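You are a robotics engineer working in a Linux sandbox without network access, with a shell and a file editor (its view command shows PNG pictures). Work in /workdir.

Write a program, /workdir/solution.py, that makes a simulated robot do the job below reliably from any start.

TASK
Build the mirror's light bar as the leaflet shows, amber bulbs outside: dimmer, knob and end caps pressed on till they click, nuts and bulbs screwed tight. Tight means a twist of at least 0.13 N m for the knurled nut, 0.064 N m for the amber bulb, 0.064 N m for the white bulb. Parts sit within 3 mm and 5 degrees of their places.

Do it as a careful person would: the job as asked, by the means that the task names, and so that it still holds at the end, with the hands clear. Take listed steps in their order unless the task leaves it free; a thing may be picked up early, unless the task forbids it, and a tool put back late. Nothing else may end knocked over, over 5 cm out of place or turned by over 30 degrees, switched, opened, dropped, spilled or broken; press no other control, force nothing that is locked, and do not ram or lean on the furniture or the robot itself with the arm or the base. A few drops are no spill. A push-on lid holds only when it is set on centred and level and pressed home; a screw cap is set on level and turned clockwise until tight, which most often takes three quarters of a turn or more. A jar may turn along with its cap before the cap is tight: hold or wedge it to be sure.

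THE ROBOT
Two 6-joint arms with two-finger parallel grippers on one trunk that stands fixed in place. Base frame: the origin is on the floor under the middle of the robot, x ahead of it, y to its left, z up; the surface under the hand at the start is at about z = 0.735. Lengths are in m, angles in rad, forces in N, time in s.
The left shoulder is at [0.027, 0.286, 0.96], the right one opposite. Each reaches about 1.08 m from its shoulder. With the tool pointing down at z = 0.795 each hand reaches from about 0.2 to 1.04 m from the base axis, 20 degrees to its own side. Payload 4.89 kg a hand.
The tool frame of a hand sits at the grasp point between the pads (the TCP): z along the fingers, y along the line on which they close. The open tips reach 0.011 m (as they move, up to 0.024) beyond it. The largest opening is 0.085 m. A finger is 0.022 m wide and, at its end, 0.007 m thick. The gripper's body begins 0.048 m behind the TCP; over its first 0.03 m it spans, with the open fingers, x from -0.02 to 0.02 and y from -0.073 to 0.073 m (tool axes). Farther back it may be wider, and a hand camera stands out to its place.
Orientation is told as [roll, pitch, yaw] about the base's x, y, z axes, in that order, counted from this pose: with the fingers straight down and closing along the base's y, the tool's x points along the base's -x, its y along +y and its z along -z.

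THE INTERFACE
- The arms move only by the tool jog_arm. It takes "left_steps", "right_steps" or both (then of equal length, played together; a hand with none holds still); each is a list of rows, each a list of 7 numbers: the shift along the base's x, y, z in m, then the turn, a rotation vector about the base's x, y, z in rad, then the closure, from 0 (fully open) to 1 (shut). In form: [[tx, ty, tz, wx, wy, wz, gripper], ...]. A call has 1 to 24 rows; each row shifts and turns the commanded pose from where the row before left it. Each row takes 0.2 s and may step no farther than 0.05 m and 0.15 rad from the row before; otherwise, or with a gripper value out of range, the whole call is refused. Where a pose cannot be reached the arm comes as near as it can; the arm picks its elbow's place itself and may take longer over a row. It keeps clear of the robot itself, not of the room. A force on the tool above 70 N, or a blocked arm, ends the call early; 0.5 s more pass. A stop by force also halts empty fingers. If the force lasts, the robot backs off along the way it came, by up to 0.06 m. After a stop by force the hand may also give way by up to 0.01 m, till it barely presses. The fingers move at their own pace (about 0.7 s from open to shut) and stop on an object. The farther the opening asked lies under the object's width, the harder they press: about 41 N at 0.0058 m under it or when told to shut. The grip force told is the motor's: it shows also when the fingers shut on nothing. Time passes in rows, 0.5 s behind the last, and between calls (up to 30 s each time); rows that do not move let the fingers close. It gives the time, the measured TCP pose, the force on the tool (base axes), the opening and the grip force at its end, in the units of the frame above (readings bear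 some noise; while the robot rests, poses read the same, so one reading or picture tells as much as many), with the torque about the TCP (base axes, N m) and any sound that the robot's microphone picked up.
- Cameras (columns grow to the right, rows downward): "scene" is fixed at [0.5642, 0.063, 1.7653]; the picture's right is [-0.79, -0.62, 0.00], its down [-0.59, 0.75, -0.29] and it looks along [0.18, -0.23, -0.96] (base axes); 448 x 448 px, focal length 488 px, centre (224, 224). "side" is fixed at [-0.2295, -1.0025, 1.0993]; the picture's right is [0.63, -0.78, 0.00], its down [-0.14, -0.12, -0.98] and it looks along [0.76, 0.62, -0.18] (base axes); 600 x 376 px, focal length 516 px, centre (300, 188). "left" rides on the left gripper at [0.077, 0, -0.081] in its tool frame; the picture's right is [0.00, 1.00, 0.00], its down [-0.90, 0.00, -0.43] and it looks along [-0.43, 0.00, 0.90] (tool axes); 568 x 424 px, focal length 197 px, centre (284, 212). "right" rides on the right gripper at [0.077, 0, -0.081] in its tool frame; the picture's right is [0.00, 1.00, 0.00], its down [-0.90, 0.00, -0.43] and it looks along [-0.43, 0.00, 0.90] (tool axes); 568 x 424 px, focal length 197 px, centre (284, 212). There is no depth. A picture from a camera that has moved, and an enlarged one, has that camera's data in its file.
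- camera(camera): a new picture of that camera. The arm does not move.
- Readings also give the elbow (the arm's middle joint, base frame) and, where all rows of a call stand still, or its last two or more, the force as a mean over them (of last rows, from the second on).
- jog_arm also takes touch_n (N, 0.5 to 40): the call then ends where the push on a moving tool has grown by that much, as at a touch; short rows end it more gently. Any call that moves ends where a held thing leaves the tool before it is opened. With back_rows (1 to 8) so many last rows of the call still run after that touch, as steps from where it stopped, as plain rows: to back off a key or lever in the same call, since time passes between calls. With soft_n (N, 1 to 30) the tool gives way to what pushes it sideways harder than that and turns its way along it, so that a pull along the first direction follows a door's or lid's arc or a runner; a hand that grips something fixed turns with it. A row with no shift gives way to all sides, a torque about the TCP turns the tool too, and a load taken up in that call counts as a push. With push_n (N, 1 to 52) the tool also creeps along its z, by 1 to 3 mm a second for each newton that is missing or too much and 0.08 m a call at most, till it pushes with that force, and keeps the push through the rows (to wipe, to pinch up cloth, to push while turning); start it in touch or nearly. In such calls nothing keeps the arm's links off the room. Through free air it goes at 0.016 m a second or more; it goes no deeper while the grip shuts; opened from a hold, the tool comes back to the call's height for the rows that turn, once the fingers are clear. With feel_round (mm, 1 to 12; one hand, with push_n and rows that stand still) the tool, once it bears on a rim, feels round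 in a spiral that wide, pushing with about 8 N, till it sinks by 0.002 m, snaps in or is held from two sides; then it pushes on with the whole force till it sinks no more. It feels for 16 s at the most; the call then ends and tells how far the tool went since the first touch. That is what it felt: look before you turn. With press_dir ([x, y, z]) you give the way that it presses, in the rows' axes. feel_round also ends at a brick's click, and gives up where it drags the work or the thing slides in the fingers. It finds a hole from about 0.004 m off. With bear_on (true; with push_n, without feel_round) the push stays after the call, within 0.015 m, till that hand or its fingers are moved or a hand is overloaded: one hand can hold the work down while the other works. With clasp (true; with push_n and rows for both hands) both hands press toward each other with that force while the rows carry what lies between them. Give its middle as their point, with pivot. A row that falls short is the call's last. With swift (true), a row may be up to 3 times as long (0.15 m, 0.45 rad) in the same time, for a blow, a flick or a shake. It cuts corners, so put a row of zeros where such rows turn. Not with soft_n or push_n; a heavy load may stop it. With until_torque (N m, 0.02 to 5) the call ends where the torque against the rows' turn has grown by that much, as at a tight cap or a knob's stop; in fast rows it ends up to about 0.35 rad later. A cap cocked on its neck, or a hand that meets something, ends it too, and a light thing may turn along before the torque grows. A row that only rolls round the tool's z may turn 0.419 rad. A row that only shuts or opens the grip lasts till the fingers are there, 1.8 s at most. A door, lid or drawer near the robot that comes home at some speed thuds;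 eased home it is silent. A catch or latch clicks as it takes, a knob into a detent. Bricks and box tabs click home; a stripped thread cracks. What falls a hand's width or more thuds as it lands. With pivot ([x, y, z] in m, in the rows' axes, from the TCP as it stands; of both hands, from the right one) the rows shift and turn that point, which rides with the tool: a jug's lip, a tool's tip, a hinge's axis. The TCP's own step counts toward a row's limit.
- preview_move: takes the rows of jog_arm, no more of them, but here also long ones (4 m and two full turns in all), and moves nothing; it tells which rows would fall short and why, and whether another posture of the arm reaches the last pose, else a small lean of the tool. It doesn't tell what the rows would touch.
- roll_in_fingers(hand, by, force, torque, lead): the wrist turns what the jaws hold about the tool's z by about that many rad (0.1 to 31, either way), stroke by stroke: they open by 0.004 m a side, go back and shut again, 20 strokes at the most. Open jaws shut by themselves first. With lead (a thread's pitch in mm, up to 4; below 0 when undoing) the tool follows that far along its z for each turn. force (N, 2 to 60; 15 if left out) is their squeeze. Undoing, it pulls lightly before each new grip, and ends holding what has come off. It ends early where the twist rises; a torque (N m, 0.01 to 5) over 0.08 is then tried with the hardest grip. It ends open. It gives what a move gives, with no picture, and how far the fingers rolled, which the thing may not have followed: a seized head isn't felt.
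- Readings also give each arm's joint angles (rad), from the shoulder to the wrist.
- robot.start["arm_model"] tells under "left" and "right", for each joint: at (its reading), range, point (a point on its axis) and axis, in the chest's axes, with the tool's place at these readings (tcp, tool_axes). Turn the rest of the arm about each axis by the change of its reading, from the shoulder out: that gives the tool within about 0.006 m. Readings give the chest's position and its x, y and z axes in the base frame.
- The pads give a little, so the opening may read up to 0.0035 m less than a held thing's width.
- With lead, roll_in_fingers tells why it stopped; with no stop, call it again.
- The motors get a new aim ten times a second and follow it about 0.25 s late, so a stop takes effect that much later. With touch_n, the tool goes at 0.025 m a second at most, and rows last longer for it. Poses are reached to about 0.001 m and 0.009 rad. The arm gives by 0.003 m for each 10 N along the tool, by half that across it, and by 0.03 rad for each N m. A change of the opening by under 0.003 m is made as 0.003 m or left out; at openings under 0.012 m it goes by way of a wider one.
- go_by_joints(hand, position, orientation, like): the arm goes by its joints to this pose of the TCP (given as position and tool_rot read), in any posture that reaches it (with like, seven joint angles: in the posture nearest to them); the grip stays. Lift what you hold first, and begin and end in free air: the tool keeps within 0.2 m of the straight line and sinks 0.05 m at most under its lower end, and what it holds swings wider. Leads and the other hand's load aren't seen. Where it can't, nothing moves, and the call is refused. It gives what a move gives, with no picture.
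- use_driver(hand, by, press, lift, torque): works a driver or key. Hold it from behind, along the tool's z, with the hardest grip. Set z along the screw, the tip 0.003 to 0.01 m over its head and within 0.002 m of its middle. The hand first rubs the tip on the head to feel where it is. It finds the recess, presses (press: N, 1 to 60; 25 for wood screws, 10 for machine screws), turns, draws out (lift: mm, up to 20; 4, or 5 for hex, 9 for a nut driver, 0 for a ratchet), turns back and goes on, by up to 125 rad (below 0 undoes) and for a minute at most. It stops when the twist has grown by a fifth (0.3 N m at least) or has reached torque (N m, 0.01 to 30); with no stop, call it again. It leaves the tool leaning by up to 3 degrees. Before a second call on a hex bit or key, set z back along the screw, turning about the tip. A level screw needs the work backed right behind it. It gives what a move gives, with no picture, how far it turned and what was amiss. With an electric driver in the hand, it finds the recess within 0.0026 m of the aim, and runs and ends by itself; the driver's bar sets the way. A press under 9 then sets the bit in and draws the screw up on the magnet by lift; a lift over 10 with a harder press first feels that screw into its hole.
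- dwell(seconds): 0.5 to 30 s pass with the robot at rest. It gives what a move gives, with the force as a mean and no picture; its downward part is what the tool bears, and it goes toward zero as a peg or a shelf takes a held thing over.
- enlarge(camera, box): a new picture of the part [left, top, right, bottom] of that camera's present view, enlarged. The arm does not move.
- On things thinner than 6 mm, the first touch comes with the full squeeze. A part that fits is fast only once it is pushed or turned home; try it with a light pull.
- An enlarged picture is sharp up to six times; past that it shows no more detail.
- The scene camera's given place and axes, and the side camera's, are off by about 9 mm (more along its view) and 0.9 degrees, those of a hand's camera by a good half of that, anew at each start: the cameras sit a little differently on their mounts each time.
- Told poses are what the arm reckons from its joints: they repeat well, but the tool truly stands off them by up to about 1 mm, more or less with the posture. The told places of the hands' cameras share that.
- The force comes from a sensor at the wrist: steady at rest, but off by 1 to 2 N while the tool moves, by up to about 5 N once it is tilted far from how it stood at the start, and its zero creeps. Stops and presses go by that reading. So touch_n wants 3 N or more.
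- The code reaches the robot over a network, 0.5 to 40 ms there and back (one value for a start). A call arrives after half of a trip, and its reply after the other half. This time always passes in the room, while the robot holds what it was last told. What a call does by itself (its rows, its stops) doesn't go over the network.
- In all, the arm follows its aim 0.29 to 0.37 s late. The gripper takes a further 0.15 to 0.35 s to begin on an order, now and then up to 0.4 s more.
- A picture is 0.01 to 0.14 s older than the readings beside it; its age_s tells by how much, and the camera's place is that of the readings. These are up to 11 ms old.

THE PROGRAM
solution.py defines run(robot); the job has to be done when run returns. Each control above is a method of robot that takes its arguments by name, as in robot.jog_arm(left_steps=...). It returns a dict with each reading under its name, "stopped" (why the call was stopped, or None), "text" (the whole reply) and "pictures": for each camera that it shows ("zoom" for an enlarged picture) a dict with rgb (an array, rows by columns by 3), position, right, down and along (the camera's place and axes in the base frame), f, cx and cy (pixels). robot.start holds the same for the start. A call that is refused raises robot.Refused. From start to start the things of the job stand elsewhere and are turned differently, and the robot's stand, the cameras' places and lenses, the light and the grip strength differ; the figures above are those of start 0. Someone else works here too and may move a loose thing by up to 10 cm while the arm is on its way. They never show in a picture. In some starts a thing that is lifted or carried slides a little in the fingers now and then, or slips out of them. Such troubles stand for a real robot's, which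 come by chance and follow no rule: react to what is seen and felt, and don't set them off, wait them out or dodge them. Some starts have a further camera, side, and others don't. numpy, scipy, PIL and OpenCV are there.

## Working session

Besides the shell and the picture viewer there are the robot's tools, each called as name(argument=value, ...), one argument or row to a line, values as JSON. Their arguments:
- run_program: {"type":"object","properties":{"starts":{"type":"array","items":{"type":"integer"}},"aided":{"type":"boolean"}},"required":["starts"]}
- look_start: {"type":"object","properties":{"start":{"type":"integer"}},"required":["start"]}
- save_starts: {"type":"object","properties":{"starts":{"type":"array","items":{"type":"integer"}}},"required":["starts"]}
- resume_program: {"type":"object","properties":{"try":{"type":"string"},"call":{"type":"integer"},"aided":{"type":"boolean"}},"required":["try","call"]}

Start 0 reads:
t: 0.0
left_position: [0.593, 0.1527, 1.0664]
left_tool_rot: [0.0, 0.0, 0.0]
left_wrist_force: [0.0, 0.0, 0.0]
left_torque: [0.0, 0.0, 0.0]
left_opening: 0.0852
left_grasp_force: 0.0
left_joint angles: [0.239, 0.225, 0.0, 1.515, 1.74, 1.571, 0.239]
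left_elbow: [0.15, 0.3911, 1.374]
right_position: [0.6145, -0.3486, 1.0771]
right_tool_rot: [0.0, 0.0, 0.002]
right_wrist_force: [0.0, 0.0, 0.0]
right_torque: [0.0, 0.0, 0.0]
right_opening: 0.0852
right_grasp_force: 0.0
right_joint angles: [-0.113, 0.131, 0.0, 1.599, 1.73, 1.571, -0.115]
right_elbow: [0.1159, -0.419, 1.3811]
chest position: [-0.0001, 0.0001, 0.9601]
chest axes: [[1.0, 0.0004, 0.0], [-0.0004, 1.0, 0.0], [0.0, 0.0, 1.0]]
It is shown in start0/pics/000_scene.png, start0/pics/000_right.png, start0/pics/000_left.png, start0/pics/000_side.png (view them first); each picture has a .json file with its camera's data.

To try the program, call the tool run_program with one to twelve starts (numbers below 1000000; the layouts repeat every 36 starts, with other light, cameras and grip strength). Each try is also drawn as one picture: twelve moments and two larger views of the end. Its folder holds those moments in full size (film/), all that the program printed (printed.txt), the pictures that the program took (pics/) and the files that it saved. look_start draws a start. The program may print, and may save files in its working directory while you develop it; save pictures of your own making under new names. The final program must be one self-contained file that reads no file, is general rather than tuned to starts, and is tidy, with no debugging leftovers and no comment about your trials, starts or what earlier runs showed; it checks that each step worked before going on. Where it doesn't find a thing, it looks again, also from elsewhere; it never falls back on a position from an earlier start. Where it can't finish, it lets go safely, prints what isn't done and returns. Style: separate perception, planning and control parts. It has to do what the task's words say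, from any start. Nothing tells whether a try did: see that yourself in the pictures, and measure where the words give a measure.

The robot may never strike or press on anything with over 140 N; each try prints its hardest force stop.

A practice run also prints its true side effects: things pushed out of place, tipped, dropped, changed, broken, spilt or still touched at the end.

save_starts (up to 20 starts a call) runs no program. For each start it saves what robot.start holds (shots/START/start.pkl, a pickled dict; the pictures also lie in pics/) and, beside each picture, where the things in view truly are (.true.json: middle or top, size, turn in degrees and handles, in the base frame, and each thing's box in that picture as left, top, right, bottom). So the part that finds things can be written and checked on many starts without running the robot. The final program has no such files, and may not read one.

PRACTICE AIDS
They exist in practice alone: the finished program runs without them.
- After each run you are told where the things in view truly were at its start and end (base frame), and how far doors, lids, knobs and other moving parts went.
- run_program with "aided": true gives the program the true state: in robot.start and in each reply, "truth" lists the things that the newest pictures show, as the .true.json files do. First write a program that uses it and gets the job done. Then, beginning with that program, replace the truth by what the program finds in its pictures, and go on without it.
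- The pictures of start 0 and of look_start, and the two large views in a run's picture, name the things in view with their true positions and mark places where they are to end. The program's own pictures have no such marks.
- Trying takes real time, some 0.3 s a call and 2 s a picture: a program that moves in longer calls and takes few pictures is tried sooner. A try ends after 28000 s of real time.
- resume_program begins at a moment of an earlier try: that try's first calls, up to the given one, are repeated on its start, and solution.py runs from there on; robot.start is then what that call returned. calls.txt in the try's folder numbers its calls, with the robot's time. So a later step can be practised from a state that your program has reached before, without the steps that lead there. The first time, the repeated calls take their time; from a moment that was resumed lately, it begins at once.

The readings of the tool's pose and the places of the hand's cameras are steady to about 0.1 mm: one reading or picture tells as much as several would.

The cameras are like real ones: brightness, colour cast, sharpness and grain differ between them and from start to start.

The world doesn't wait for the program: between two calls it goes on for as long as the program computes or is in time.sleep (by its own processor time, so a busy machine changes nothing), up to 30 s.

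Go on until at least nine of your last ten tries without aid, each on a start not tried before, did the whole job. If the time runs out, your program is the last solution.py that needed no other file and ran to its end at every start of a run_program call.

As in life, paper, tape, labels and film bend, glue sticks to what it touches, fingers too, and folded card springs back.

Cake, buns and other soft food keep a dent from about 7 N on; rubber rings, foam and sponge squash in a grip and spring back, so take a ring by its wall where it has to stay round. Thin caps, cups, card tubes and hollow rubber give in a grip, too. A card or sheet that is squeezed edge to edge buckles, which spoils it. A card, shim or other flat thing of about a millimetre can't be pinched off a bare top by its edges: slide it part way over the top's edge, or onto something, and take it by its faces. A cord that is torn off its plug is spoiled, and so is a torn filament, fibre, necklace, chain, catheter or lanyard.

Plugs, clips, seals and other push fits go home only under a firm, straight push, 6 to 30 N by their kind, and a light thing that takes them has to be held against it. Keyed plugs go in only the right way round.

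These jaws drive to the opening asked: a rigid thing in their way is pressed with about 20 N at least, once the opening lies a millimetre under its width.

```bash
cd /workdir; ls -laR . | head -50; nproc; free -g; python3 -V; pip list 2>/dev/null
```

```text
.:
total 16
drwxr-xr-x  4 agent agent 4096 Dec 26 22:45 .
drwxr-xr-x 22 root  root  4096 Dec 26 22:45 ..
drwxr-xr-x  2 agent agent 4096 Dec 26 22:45 pics
drwxr-xr-x  3 agent agent 4096 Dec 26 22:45 start0

./pics:
total 8
drwxr-xr-x 2 agent agent 4096 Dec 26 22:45 .
drwxr-xr-x 4 agent agent 4096 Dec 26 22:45 ..

./start0:
total 12
drwxr-xr-x 3 agent agent 4096 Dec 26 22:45 .
drwxr-xr-x 4 agent agent 4096 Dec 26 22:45 ..
drwxr-xr-x 2 agent agent 4096 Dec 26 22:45 pics

./start0/pics:
total 1520
drwxr-xr-x 2 agent agent   4096 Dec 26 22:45 .
drwxr-xr-x 3 agent agent   4096 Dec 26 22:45 ..
-rw-r--r-- 1 agent agent    195 Jan  1  1970 000_left.json
-rw-r--r-- 1 agent agent 382486 Jan  1  1970 000_left.png
-rw-r--r-- 1 agent agent    196 Jan  1  1970 000_right.json
-rw-r--r-- 1 agent agent 378540 Jan  1  1970 000_right.png
-rw-r--r-- 1 agent agent    195 Jan  1  1970 000_scene.json
-rw-r--r-- 1 agent agent 374734 Jan  1  1970 000_scene.png
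-rw-r--r-- 1 agent agent    199 Jan  1  1970 000_side.json
-rw-r--r-- 1 agent agent 386881 Jan  1  1970 000_side.png
2
               total        used        free      shared  buff/cache   available
Mem:               3           0           3           0           0           3
Swap:              0           0           0
Python 3.13.15
```

View /workdir/start0/pics/000_scene.png

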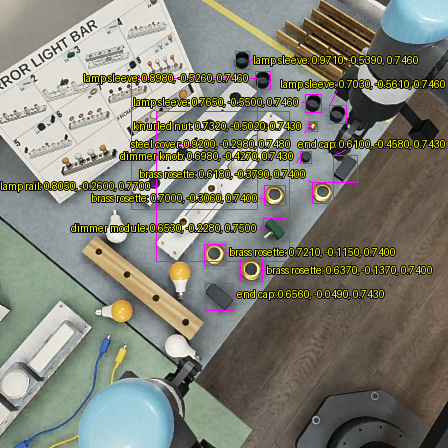

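View /workdir/start0/pics/000_right.png

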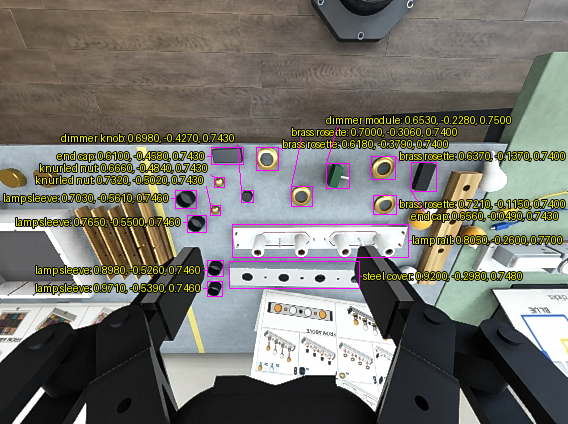

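View /workdir/start0/pics/000_left.png

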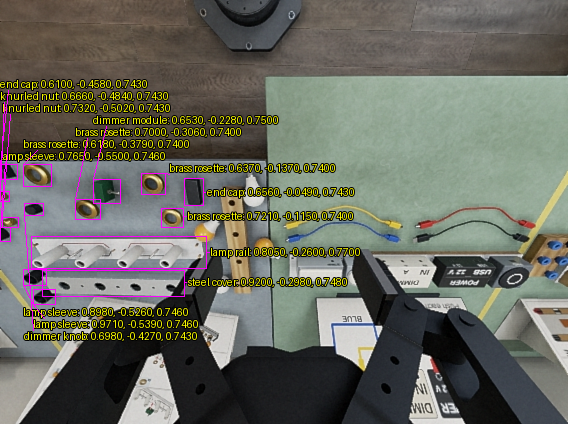

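View /workdir/start0/pics/000_side.png

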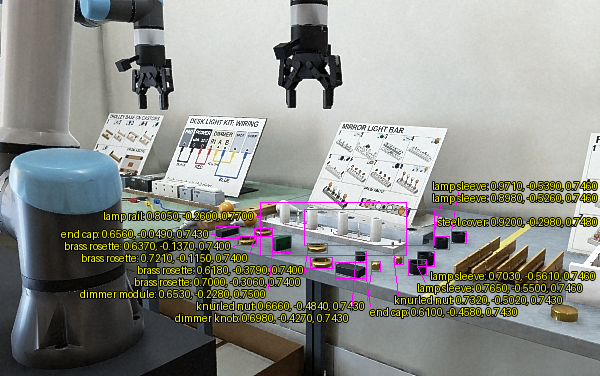

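save_starts(
  starts=[0,1,2,3,4,5,6,7,8,9,10,11,12,13,14,15,16,17,18,19],
)

```text
shots/0: start.pkl, pics/000_scene.true.json, pics/000_right.true.json, pics/000_left.true.json, pics/000_side.true.json
shots/1: start.pkl, pics/000_scene.true.json, pics/000_right.true.json, pics/000_left.true.json, pics/000_side.true.json
shots/2: start.pkl, pics/000_scene.true.json, pics/000_right.true.json, pics/000_left.true.json, pics/000_side.true.json
shots/3: start.pkl, pics/000_scene.true.json, pics/000_right.true.json, pics/000_left.true.json, pics/000_side.true.json
shots/4: start.pkl, pics/000_scene.true.json, pics/000_right.true.json, pics/000_left.true.json, pics/000_side.true.json
shots/5: start.pkl, pics/000_scene.true.json, pics/000_right.true.json, pics/000_left.true.json, pics/000_side.true.json
shots/6: start.pkl, pics/000_scene.true.json, pics/000_right.true.json, pics/000_left.true.json, pics/000_side.true.json
shots/7: start.pkl, pics/000_scene.true.json, pics/000_right.true.json, pics/000_left.true.json, pics/000_side.true.json
shots/8: start.pkl, pics/000_scene.true.json, pics/000_right.true.json, pics/000_left.true.json, pics/000_side.true.json
shots/9: start.pkl, pics/000_scene.true.json, pics/000_right.true.json, pics/000_left.true.json, pics/000_side.true.json
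shots/10: start.pkl, pics/000_scene.true.json, pics/000_right.true.json, pics/000_left.true.json, pics/000_side.true.json
shots/11: start.pkl, pics/000_scene.true.json, pics/000_right.true.json, pics/000_left.true.json, pics/000_side.true.json
shots/12: start.pkl, pics/000_scene.true.json, pics/000_right.true.json, pics/000_left.true.json, pics/000_side.true.json
shots/13: start.pkl, pics/000_scene.true.json, pics/000_right.true.json, pics/000_left.true.json, pics/000_side.true.json
shots/14: start.pkl, pics/000_scene.true.json, pics/000_right.true.json, pics/000_left.true.json, pics/000_side.true.json
shots/15: start.pkl, pics/000_scene.true.json, pics/000_right.true.json, pics/000_left.true.json, pics/000_side.true.json
shots/16: start.pkl, pics/000_scene.true.json, pics/000_right.true.json, pics/000_left.true.json, pics/000_side.true.json
shots/17: start.pkl, pics/000_scene.true.json, pics/000_right.true.json, pics/000_left.true.json, pics/000_side.true.json
shots/18: start.pkl, pics/000_scene.true.json, pics/000_right.true.json, pics/000_left.true.json, pics/000_side.true.json
shots/19: start.pkl, pics/000_scene.true.json, pics/000_right.true.json, pics/000_left.true.json, pics/000_side.true.json
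```

```bash
cd /workdir; cat start0/pics/*.json; python3 -c "
import numpy, scipy, PIL, cv2; print(numpy.__version__, scipy.__version__, PIL.__version__, cv2.__version__)"; python3 -c "import matplotlib" ; python3 -c "import torch"; python3 -c "import sklearn"; which gcc g++ cc; df -h /workdir
```

```text
{"position": [0.5167, 0.1511, 1.1477], "right": [-0.0012, 1.0, 0.0008], "down": [0.9022, 0.0008, 0.4313], "along": [0.4313, 0.0012, -0.9022], "f": 197.2, "cx": 284.0, "cy": 212.0, "age_s": 0.043}{"position": [0.5389, -0.3484, 1.1587], "right": [-0.0013, 1.0, 0.0009], "down": [0.9021, 0.0008, 0.4316], "along": [0.4316, 0.0013, -0.9021], "f": 197.2, "cx": 284.0, "cy": 212.0, "age_s": 0.023}{"position": [0.5642, 0.063, 1.7653], "right": [-0.7866, -0.6175, 0.0], "down": [-0.591, 0.7528, -0.2899], "along": [0.179, -0.228, -0.9571], "f": 488.5, "cx": 224.0, "cy": 224.0, "age_s": 0.046}{"position": [-0.2295, -1.0025, 1.0993], "right": [0.6282, -0.7781, 0.0], "down": [-0.1429, -0.1154, -0.983], "along": [0.7648, 0.6175, -0.1837], "f": 516.5, "cx": 300.0, "cy": 188.0, "age_s": 0.042}2.3.5 1.16.1 12.3.0 4.12.0
Filesystem      Size  Used Avail Use% Mounted on
/dev/vda        252G  1.4G   80G   2% /Traceback (most recent call last):
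  File "<string>", line 1, in <module>
    import matplotlib
ModuleNotFoundError: No module named 'matplotlib'
Traceback (most recent call last):
  File "<string>", line 1, in <module>
    import torch
ModuleNotFoundError: No module named 'torch'
Traceback (most recent call last):
  File "<string>", line 1, in <module>
    import sklearn
ModuleNotFoundError: No module named 'sklearn'
which: no gcc in (/usr/local/sbin:/usr/local/bin:/usr/sbin:/usr/bin:/sbin:/bin)
which: no g++ in (/usr/local/sbin:/usr/local/bin:/usr/sbin:/usr/bin:/sbin:/bin)
which: no cc in (/usr/local/sbin:/usr/local/bin:/usr/sbin:/usr/bin:/sbin:/bin)
```

```bash
cd /workdir; ls shots/0 shots/0/pics; cat shots/0/pics/000_right.true.json; echo; cat shots/0/pics/000_scene.true.json | head -c 1500; python3 -c "
import pickle
s=pickle.load(open('shots/0/start.pkl','rb'))
for k,v in s.items():
    if k=='pictures':
        for c,p in v.items(): print(c,{a:(b.shape if hasattr(b,'shape') and b.size>10 else b) for a,b in p.items()})
    else: print(k,repr(v))
"
```

```text
shots/0:
pics
start.pkl

shots/0/pics:
000_left.json
000_left.png
000_left.true.json
000_right.json
000_right.png
000_right.true.json
000_scene.json
000_scene.png
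000_scene.true.json
000_side.json
000_side.png
000_side.true.json
{"time_s": 0.0, "things": [{"name": "lamp rail", "centre": [0.805, -0.26, 0.77], "size": [0.414, 0.06, 0.07], "yaw": -90.0, "tilt": 0, "foot_top_z": [0.735, 0.805], "box": [232, 224, 408, 257]}, {"name": "steel cover", "centre": [0.92, -0.298, 0.748], "size": [0.376, 0.058, 0.026], "yaw": -92.0, "tilt": 0, "foot_top_z": [0.735, 0.761], "box": [229, 261, 359, 288]}, {"name": "brass rosette", "centre": [0.637, -0.137, 0.74], "size": [0.046, 0.046, 0.01], "yaw": 7.0, "tilt": 0, "foot_top_z": [0.735, 0.745], "box": [371, 156, 395, 179]}, {"name": "lamp sleeve", "centre": [0.703, -0.561, 0.746], "size": [0.035, 0.035, 0.022], "yaw": 63.0, "tilt": 0, "foot_top_z": [0.735, 0.757], "box": [175, 190, 196, 208]}, {"name": "brass rosette", "centre": [0.721, -0.115, 0.74], "size": [0.046, 0.046, 0.01], "yaw": 136.0, "tilt": 0, "foot_top_z": [0.735, 0.745], "box": [373, 195, 396, 214]}, {"name": "lamp sleeve", "centre": [0.765, -0.55, 0.746], "size": [0.035, 0.035, 0.022], "yaw": -93.0, "tilt": 0, "foot_top_z": [0.735, 0.757], "box": [187, 215, 206, 232]}, {"name": "brass rosette", "centre": [0.618, -0.379, 0.74], "size": [0.046, 0.046, 0.01], "yaw": -166.0, "tilt": 0, "foot_top_z": [0.735, 0.745], "box": [256, 147, 278, 170]}, {"name": "lamp sleeve", "centre": [0.898, -0.526, 0.746], "size": [0.035, 0.035, 0.022], "yaw": -148.0, "tilt": 0, "foot_top_z": [0.735, 0.757], "box": [207, 260, 223, 276]}, {"name": "brass rosette", "centre": [0.7, -0.306, 0.74], "size": [0.046, 0.046, 0.01], "yaw": 88.0, "tilt": 0, "foot_top_z": [0.735, 0.745], "box": [291, 186, 312, 206]}, {"name": "lamp sleeve", "centre": [0.971, -0.539, 0.746], "size": [0.035, 0.035, 0.022], "yaw": 34.0, "tilt": 0, "foot_top_z": [0.735, 0.757], "box": [207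, 281, 222, 296]}, {"name": "dimmer module", "centre": [0.653, -0.228, 0.75], "size": [0.044, 0.03, 0.04], "yaw": 168.0, "tilt": 90, "foot_top_z": [0.735, 0.765], "box": [326, 163, 349, 188]}, {"name": "knurled nut", "centre": [0.732, -0.502, 0.743], "size": [0.019, 0.019, 0.017], "yaw": 33.0, "tilt": 0, "foot_top_z": [0.735, 0.752], "box": [210, 205, 220, 215]}, {"name": "end cap", "centre": [0.656, -0.049, 0.743], "size": [0.017, 0.058, 0.028], "yaw": 87.0, "tilt": 90, "foot_top_z": [0.735, 0.752], "box": [411, 162, 436, 191]}, {"name": "knurled nut", "centre": [0.666, -0.484, 0.743], "size": [0.019, 0.019, 0.017], "yaw": 22.0, "tilt": 0, "foot_top_z": [0.735, 0.752], "box": [214, 177, 224, 187]}, {"name": "end cap", "centre": [0.61, -0.458, 0.743], "size": [0.017, 0.058, 0.028], "yaw": -178.0, "tilt": 90, "foot_top_z": [0.735, 0.752], "box": [211, 147, 243, 164]}, {"name": "dimmer knob", "centre": [0.698, -0.427, 0.743], "size": [0.024, 0.024, 0.016], "yaw": 48.0, "tilt": 0, "foot_top_z": [0.735, 0.751], "box": [241, 190, 253, 202]}]}
{"time_s": 0.0, "things": [{"name": "lamp rail", "centre": [0.805, -0.26, 0.77], "size": [0.414, 0.06, 0.07], "yaw": -90.0, "tilt": 0, "foot_top_z": [0.735, 0.805], "box": [156, 111, 289, 261]}, {"name": "steel cover", "centre": [0.92, -0.298, 0.748], "size": [0.376, 0.058, 0.026], "yaw": -92.0, "tilt": 0, "foot_top_z": [0.735, 0.761], "box": [131, 78, 257, 209]}, {"name": "brass rosette", "centre": [0.637, -0.137, 0.74], "size": [0.046, 0.046, 0.01], "yaw": 7.0, "tilt": 0, "foot_top_z": [0.735, 0.745], "box": [240, 259, 262, 281]}, {"name": "lamp sleeve", "centre": [0.703, -0.561, 0.746], "size": [0.035, 0.035, 0.022], "yaw": 63.0, "tilt": 0, "foot_top_z": [0.735, 0.757], "box": [329, 105, 346, 123]}, {"name": "brass rosette", "centre":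 [0.721, -0.115, 0.74], "size": [0.046, 0.046, 0.01], "yaw": 136.0, "tilt": 0, "foot_top_z": [0.735, 0.745], "box": [204, 244, 225, 265]}, {"name": "lamp sleeve", "centre": [0.765, -0.55, 0.746], "size": [0.035, 0.035, 0.022], "yaw": -93.0, "tilt": 0, "foot_top_z": [0.735, 0.757], "box": [305, 94, 321, 112]}, {"name": "brass rosette", "centre": [0.618, -0.379, 0.74], "size": [0.046, 0.046, 0.01], "yaw": -166.0, "tilt": 0, "foot_top_z": [0.735, 0.745], "box": [312, 182, 333, 203]}, {"name": "lamp sleeve", "centre": [0.898, -0.526, 0.746], "size": [0.035, 0.035, 0.022], "yaw": -148.0, "tilt": 0, "foot_top_z": [0.735, 0.757], "box": [255, 71, 270, 89]}, {"name": "brass rosette", "centre": [0.7, -0.306, 0.74], "size": [0.046, 0.046, 0.01], "yaw": stopped None
text 't: 0.0\nleft_position: [0.593, 0.1527, 1.0664]\nleft_tool_rot: [0.0, 0.0, 0.0]\nleft_wrist_force: [0.0, 0.0, 0.0]\nleft_torque: [0.0, 0.0, 0.0]\nleft_opening: 0.0852\nleft_grasp_force: 0.0\nleft_joint angles: [0.239, 0.225, 0.0, 1.515, 1.74, 1.571, 0.239]\nleft_elbow: [0.15, 0.3911, 1.374]\nright_position: [0.6145, -0.3486, 1.0771]\nright_tool_rot: [0.0, 0.0, 0.002]\nright_wrist_force: [0.0, 0.0, 0.0]\nright_torque: [0.0, 0.0, 0.0]\nright_opening: 0.0852\nright_grasp_force: 0.0\nright_joint angles: [-0.113, 0.131, 0.0, 1.599, 1.73, 1.571, -0.115]\nright_elbow: [0.1159, -0.419, 1.3811]\nchest position: [-0.0001, 0.0001, 0.9601]\nchest axes: [[1.0, 0.0004, 0.0], [-0.0004, 1.0, 0.0], [0.0, 0.0, 1.0]]'
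t 0.0
left_position [0.593, 0.1527, 1.0664]
left_tool_rot [0.0, 0.0, 0.0]
left_wrist_force [0.0, 0.0, 0.0]
left_torque [0.0, 0.0, 0.0]
left_opening 0.0852
left_grasp_force 0.0
left_joint angles [0.239, 0.225, 0.0, 1.515, 1.74, 1.571, 0.239]
left_elbow [0.15, 0.3911, 1.374]
right_position [0.6145, -0.3486, 1.0771]
right_tool_rot [0.0, 0.0, 0.002]
right_wrist_force [0.0, 0.0, 0.0]
right_torque [0.0, 0.0, 0.0]
right_opening 0.0852
right_grasp_force 0.0
right_joint angles [-0.113, 0.131, 0.0, 1.599, 1.73, 1.571, -0.115]
right_elbow [0.1159, -0.419, 1.3811]
chest position [-0.0001, 0.0001, 0.9601]
chest axes [[1.0, 0.0004, 0.0], [-0.0004, 1.0, 0.0], [0.0, 0.0, 1.0]]
scene {'position': array([0.5642, 0.063 , 1.7653]), 'right': array([-0.7866, -0.6175,  0.    ]), 'down': array([-0.591 ,  0.7528, -0.2899]), 'along': array([ 0.179 , -0.228 , -0.9571]), 'f': 488.5, 'cx': 224.0, 'cy': 224.0, 'age_s': 0.046, 'rgb': (448, 448, 3)}
right {'position': array([ 0.5389, -0.3484,  1.1587]), 'right': array([-1.3e-03,  1.0e+00,  9.0e-04]), 'down': array([9.021e-01, 8.000e-04, 4.316e-01]), 'along': array([ 0.4316,  0.0013, -0.9021]), 'f': 197.2, 'cx': 284.0, 'cy': 212.0, 'age_s': 0.023, 'rgb': (424, 568, 3)}
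left {'position': array([0.5167, 0.1511, 1.1477]), 'right': array([-1.2e-03,  1.0e+00,  8.0e-04]), 'down': array([9.022e-01, 8.000e-04, 4.313e-01]), 'along': array([ 0.4313,  0.0012, -0.9022]), 'f': 197.2, 'cx': 284.0, 'cy': 212.0, 'age_s': 0.043, 'rgb': (424, 568, 3)}
side {'position': array([-0.2295, -1.0025,  1.0993]), 'right': array([ 0.6282, -0.7781,  0.    ]), 'down': array([-0.1429, -0.1154, -0.983 ]), 'along': array([ 0.7648,  0.6175, -0.1837]), 'f': 516.5, 'cx': 300.0, 'cy': 188.0, 'age_s': 0.042, 'rgb': (376, 600, 3)}
arm_model {'left': {'at': [0.23859, 0.2248, 0.0, 1.51512, 1.73992, 1.57045, 0.23859], 'range': [[-2.96706, 2.96706], [-1.65806, 1.95477], [0.0, 0.0], [0.03491, 2.86234], [-1.15192, 4.76475], [-2.96706, 2.96706], [-3.05433, 3.05433]], 'point': [[0.06, 0.42, 0.0], [0.0274, 0.2859, 0.0], [0.0274, 0.2859, 0.0], [0.1504, 0.3908, 0.4143], [0.5259, 0.2995, 0.3483], [0.4958, 0.1761, 0.3483], [0.593, 0.1524, 0.2483]], 'axis': [[0.0, 0.0, -1.0], [0.2363, 0.9717, 0.0], [0.0, 0.0, 0.0], [0.2363, 0.9717, 0.0], [-0.2363, -0.9717, 0.0], [0.9717, -0.2363, -0.0001], [0.0001, 0.0003, 1.0]], 'slides': [False, False, False, False, False, False, False], 'tcp': [0.593, 0.1524, 0.1062], 'tool_axes': [[-1.0, 0.0, 0.0001], [0.0, 1.0, -0.0003], [-0.0001, -0.0003, -1.0]]}, 'right': {'at': [-0.11432, 0.13142, 0.0, 1.59925, 1.73049, 1.57097, -0.11484], 'range': [[-2.96706, 2.96706], [-1.65806, 1.95477], [0.0, 0.0], [0.03491, 2.86234], [-1.15192, 4.76475], [-2.96706, 2.96706], [-3.05433, 3.05433]], 'point': [[0.06, -0.42, 0.0], [0.0757, -0.2829, 0.0], [0.0757, -0.2829, 0.0], [0.1161, -0.4194, 0.4213], [0.5006, -0.4635, 0.359], [0.5151, -0.3374, 0.359], [0.6144, -0.3488, 0.259]], 'axis': [[0.0, 0.0, 1.0], [0.1141, 0.9935, 0.0], [0.0, 0.0, 0.0], [0.1141, 0.9935, 0.0], [-0.1141,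 -0.9935, 0.0], [-0.9935, 0.1141, 0.0], [-0.0001, -0.0001, -1.0]], 'slides': [False, False, False, False, False, False, False], 'tcp': [0.6144, -0.3488, 0.1169], 'tool_axes': [[-1.0, -0.0006, 0.0001], [-0.0006, 1.0, -0.0001], [-0.0001, -0.0001, -1.0]]}}
```

save_starts(
  starts=[20,21,22,23,24,25,26,27,28,29,30,31,32,33,34,35],
)

```text
shots/20: start.pkl, pics/000_scene.true.json, pics/000_right.true.json, pics/000_left.true.json, pics/000_side.true.json
shots/21: start.pkl, pics/000_scene.true.json, pics/000_right.true.json, pics/000_left.true.json, pics/000_side.true.json
shots/22: start.pkl, pics/000_scene.true.json, pics/000_right.true.json, pics/000_left.true.json, pics/000_side.true.json
shots/23: start.pkl, pics/000_scene.true.json, pics/000_right.true.json, pics/000_left.true.json, pics/000_side.true.json
shots/24: start.pkl, pics/000_scene.true.json, pics/000_right.true.json, pics/000_left.true.json, pics/000_side.true.json
shots/25: start.pkl, pics/000_scene.true.json, pics/000_right.true.json, pics/000_left.true.json, pics/000_side.true.json
shots/26: start.pkl, pics/000_scene.true.json, pics/000_right.true.json, pics/000_left.true.json, pics/000_side.true.json
shots/27: start.pkl, pics/000_scene.true.json, pics/000_right.true.json, pics/000_left.true.json, pics/000_side.true.json
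shots/28: start.pkl, pics/000_scene.true.json, pics/000_right.true.json, pics/000_left.true.json, pics/000_side.true.json
shots/29: start.pkl, pics/000_scene.true.json, pics/000_right.true.json, pics/000_left.true.json, pics/000_side.true.json
shots/30: start.pkl, pics/000_scene.true.json, pics/000_right.true.json, pics/000_left.true.json, pics/000_side.true.json
shots/31: start.pkl, pics/000_scene.true.json, pics/000_right.true.json, pics/000_left.true.json, pics/000_side.true.json
shots/32: start.pkl, pics/000_scene.true.json, pics/000_right.true.json, pics/000_left.true.json, pics/000_side.true.json
shots/33: start.pkl, pics/000_scene.true.json, pics/000_right.true.json, pics/000_left.true.json, pics/000_side.true.json
shots/34: start.pkl, pics/000_scene.true.json, pics/000_right.true.json, pics/000_left.true.json, pics/000_side.true.json
shots/35: start.pkl, pics/000_scene.true.json, pics/000_right.true.json, pics/000_left.true.json, pics/000_side.true.json
```

```bash
cd /workdir; mkdir -p tmp; cat > tmp/mont.py <<'E'
import pickle,numpy as np,cv2,sys
from PIL import Image
for cam in ['scene']:
  for g in range(3):
    ims=[]
    for s in range(g*12,g*12+12):
        st=pickle.load(open(f'shots/{s}/start.pkl','rb'))
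        im=st['pictures'][cam]['rgb'].copy()
        cv2.putText(im,str(s),(5,25),0,1,(255,0,0),2)
        ims.append(im)
    Image.fromarray(np.vstack([np.hstack(ims[i*4:i*4+4]) for i in range(3)])).save(f'tmp/m_{cam}{g}.png')
E
python3 tmp/mont.py
python3 - <<'E'
import json,pickle,glob
for s in range(36):
    st=pickle.load(open(f'shots/{s}/start.pkl','rb'))
    T={}
    for f in glob.glob(f'shots/{s}/pics/*.true.json'):
        for t in json.load(open(f))['things']:
            T[(t['name'],tuple(t['centre']))]=t
    r=[t for t in T.values() if t['name']=='lamp rail'][0]
    c=[t for t in T.values() if t['name']=='steel cover'][0]
    print(s,list(st['pictures']),len(T),r['centre'],r['yaw'],r['size'],c['centre'],c['yaw'],st['left_position'],st['right_position'])
print(set(k[0] for k in T))
E
```

```text
0 ['scene', 'right', 'left', 'side'] 16 [0.805, -0.26, 0.77] -90.0 [0.414, 0.06, 0.07] [0.92, -0.298, 0.748] -92.0 [0.593, 0.1527, 1.0664] [0.6145, -0.3486, 1.0771]
1 ['scene', 'right', 'left', 'side'] 16 [0.805, -0.16, 0.77] -90.0 [0.414, 0.06, 0.07] [0.9, -0.252, 0.748] 88.0 [0.5306, 0.1814, 1.0891] [0.6493, -0.289, 1.0243]
2 ['scene', 'right', 'left', 'side'] 16 [0.766, -0.17, 0.77] -86.0 [0.414, 0.06, 0.07] [0.895, -0.151, 0.748] -92.0 [0.6788, 0.2792, 0.9975] [0.5207, -0.2073, 1.0281]
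3 ['scene', 'right', 'left', 'side'] 16 [0.734, -0.289, 0.77] -89.0 [0.414, 0.06, 0.07] [0.818, -0.294, 0.748] -91.0 [0.5513, 0.1009, 1.0011] [0.465, -0.421, 1.027]
4 ['scene', 'right', 'left', 'side'] 16 [0.705, -0.21, 0.77] -90.0 [0.414, 0.06, 0.07] [0.819, -0.21, 0.748] -91.0 [0.5528, 0.0922, 1.0454] [0.6263, -0.3753, 0.9866]
5 ['scene', 'right', 'left', 'side'] 16 [0.83, -0.265, 0.77] -90.0 [0.414, 0.06, 0.07] [0.922, -0.217, 0.748] 89.0 [0.5511, 0.1026, 1.0615] [0.5961, -0.3463, 0.991]
6 ['scene', 'right', 'left', 'side'] 16 [0.718, -0.116, 0.77] -88.0 [0.414, 0.06, 0.07] [0.841, -0.114, 0.748] -83.0 [0.6832, 0.2292, 1.0242] [0.6911, -0.2697, 1.0131]
7 ['scene', 'right', 'left', 'side'] 16 [0.756, -0.22, 0.77] 85.0 [0.414, 0.06, 0.07] [0.885, -0.164, 0.748] 88.0 [0.5907, 0.2454, 1.0761] [0.524, -0.1973, 1.0826]
8 ['scene', 'right', 'left', 'side'] 16 [0.805, -0.21, 0.77] -90.0 [0.414, 0.06, 0.07] [0.918, -0.201, 0.748] -88.0 [0.5519, 0.1012, 0.9919] [0.6539, -0.343, 1.0467]
9 ['scene', 'right', 'left', 'side'] 16 [0.837, -0.08, 0.77] -88.0 [0.414, 0.06, 0.07] [0.92, -0.06, 0.748] -90.0 [0.6815, 0.3819, 1.0188] [0.5374, -0.1596, 1.0333]
10 ['scene', 'right', 'left', 'side'] 16 [0.827, -0.113, 0.77] 89.0 [0.414, 0.06, 0.07] [0.96, -0.175, 0.748] -90.0 [0.5249, 0.1974, 1.086] [0.5849, -0.3134, 0.9805]
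11 ['scene', 'right', 'left', 'side'] 16 [0.71, -0.285, 0.77] -89.0 [0.414, 0.06, 0.07] [0.845, -0.253, 0.748] -90.0 [0.6661, 0.0314, 0.9929] [0.5365, -0.4811, 1.0444]
12 ['scene', 'right', 'left', 'side'] 16 [0.705, -0.11, 0.77] -90.0 [0.414, 0.06, 0.07] [0.796, -0.13, 0.748] -94.0 [0.5155, 0.2197, 1.0346] [0.6657, -0.2738, 0.9933]
13 ['scene', 'right', 'left', 'side'] 16 [0.806, -0.228, 0.77] -83.0 [0.414, 0.06, 0.07] [0.911, -0.23, 0.748] -90.0 [0.552, 0.0963, 0.9837] [0.5647, -0.3539, 1.0331]
14 ['scene', 'right', 'left', 'side'] 16 [0.709, -0.053, 0.77] -89.0 [0.414, 0.06, 0.07] [0.797, -0.083, 0.748] -89.0 [0.6431, 0.3657, 0.9866] [0.6017, -0.1975, 1.0644]
15 ['scene', 'right', 'left', 'side'] 16 [0.85, -0.168, 0.77] -91.0 [0.414, 0.06, 0.07] [1.011, -0.171, 0.748] -95.0 [0.5543, 0.2529, 0.985] [0.5932, -0.3318, 1.0417]
16 ['scene', 'right', 'left', 'side'] 16 [0.855, -0.06, 0.77] -90.0 [0.414, 0.06, 0.07] [1.041, -0.093, 0.748] 91.0 [0.5219, 0.2045, 1.0097] [0.5313, -0.1789, 1.0695]
17 ['scene', 'right', 'left', 'side'] 16 [0.782, -0.269, 0.77] -86.0 [0.414, 0.06, 0.07] [0.908, -0.252, 0.748] -101.0 [0.5919, 0.0614, 1.0221] [0.4809, -0.4155, 1.0307]
18 ['scene', 'right', 'left', 'side'] 16 [0.808, -0.101, 0.77] -95.0 [0.414, 0.06, 0.07] [0.916, -0.154, 0.748] -90.0 [0.6732, 0.2766, 1.0624] [0.7246, -0.3246, 1.0007]
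19 ['scene', 'right', 'left', 'side'] 16 [0.71, -0.125, 0.77] -86.0 [0.414, 0.06, 0.07] [0.855, -0.133, 0.748] -87.0 [0.5492, 0.1141, 1.0396] [0.5307, -0.4009, 1.0001]
20 ['scene', 'right', 'left', 'side'] 16 [0.723, -0.203, 0.77] -94.0 [0.414, 0.06, 0.07] [0.841, -0.173, 0.748] -91.0 [0.55, 0.1093, 1.0467] [0.683, -0.3113, 0.9977]
21 ['scene', 'right', 'left', 'side'] 16 [0.836, -0.116, 0.77] -90.0 [0.414, 0.06, 0.07] [0.928, -0.096, 0.748] -93.0 [0.6224, 0.307, 1.0234] [0.5652, -0.1953, 1.0674]
22 ['scene', 'right', 'left', 'side'] 16 [0.778, -0.077, 0.77] -94.0 [0.414, 0.06, 0.07] [0.882, -0.074, 0.748] -91.0 [0.588, 0.3075, 1.0037] [0.6306, -0.1604, 1.0451]
23 ['scene', 'right', 'left', 'side'] 16 [0.74, -0.115, 0.77] -93.0 [0.414, 0.06, 0.07] [0.83, -0.125, 0.748] 89.0 [0.5453, 0.1296, 1.0602] [0.5898, -0.38, 0.9919]
24 ['scene', 'right', 'left', 'side'] 16 [0.729, -0.126, 0.77] -83.0 [0.414, 0.06, 0.07] [0.878, -0.164, 0.748] 97.0 [0.5208, 0.2073, 0.9869] [0.7167, -0.3489, 1.0159]
25 ['scene', 'right', 'left', 'side'] 16 [0.725, -0.03, 0.77] -89.0 [0.414, 0.06, 0.07] [0.814, -0.051, 0.748] -91.0 [0.5806, 0.2426, 1.0263] [0.6903, -0.3029, 1.0533]
26 ['scene', 'right', 'left', 'side'] 16 [0.72, -0.233, 0.77] -93.0 [0.414, 0.06, 0.07] [0.833, -0.191, 0.748] -90.0 [0.5493, 0.1115, 1.0087] [0.5147, -0.3551, 1.0119]
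27 ['scene', 'right', 'left', 'side'] 16 [0.735, -0.11, 0.77] -93.0 [0.414, 0.06, 0.07] [0.828, -0.107, 0.748] -88.0 [0.6434, 0.0684, 0.9925] [0.5988, -0.3973, 1.0308]
28 ['scene', 'right', 'left', 'side'] 16 [0.74, -0.205, 0.77] 89.0 [0.414, 0.06, 0.07] [0.859, -0.178, 0.748] -96.0 [0.5448, 0.1329, 1.0247] [0.6306, -0.3785, 1.0401]
29 ['scene', 'right', 'left', 'side'] 16 [0.808, -0.12, 0.77] -90.0 [0.414, 0.06, 0.07] [0.913, -0.113, 0.748] -88.0 [0.5295, 0.2789, 1.0652] [0.5862, -0.1896, 0.9829]
30 ['scene', 'right', 'left', 'side'] 16 [0.708, -0.105, 0.77] -90.0 [0.414, 0.06, 0.07] [0.823, -0.124, 0.748] -96.0 [0.5234, 0.2026, 1.0685] [0.6537, -0.2982, 1.0335]
31 ['scene', 'right', 'left', 'side'] 16 [0.812, -0.261, 0.77] -91.0 [0.414, 0.06, 0.07] [0.895, -0.216, 0.748] -92.0 [0.541, 0.1464, 1.0595] [0.557, -0.3368, 1.0259]
32 ['scene', 'right', 'left', 'side'] 16 [0.823, -0.032, 0.77] -86.0 [0.414, 0.06, 0.07] [0.92, -0.06, 0.748] -90.0 [0.6516, 0.2618, 1.0483] [0.7089, -0.2618, 0.9978]
33 ['scene', 'right', 'left', 'side'] 16 [0.765, -0.012, 0.77] 86.0 [0.414, 0.06, 0.07] [0.891, -0.062, 0.748] -80.0 [0.6906, 0.3936, 1.0362] [0.6421, -0.2238, 1.0295]
34 ['scene', 'right', 'left', 'side'] 16 [0.789, -0.288, 0.77] -91.0 [0.414, 0.06, 0.07] [0.87, -0.26, 0.748] -90.0 [0.6451, 0.047, 0.9977] [0.4762, -0.3932, 0.9826]
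35 ['scene', 'right', 'left', 'side'] 16 [0.743, -0.162, 0.77] -80.0 [0.414, 0.06, 0.07] [0.917, -0.214, 0.748] -96.0 [0.5341, 0.1709, 1.0724] [0.6739, -0.4306, 1.0511]
{'lamp sleeve', 'brass rosette', 'steel cover', 'dimmer module', 'dimmer knob', 'lamp rail', 'end cap', 'knurled nut'}
```

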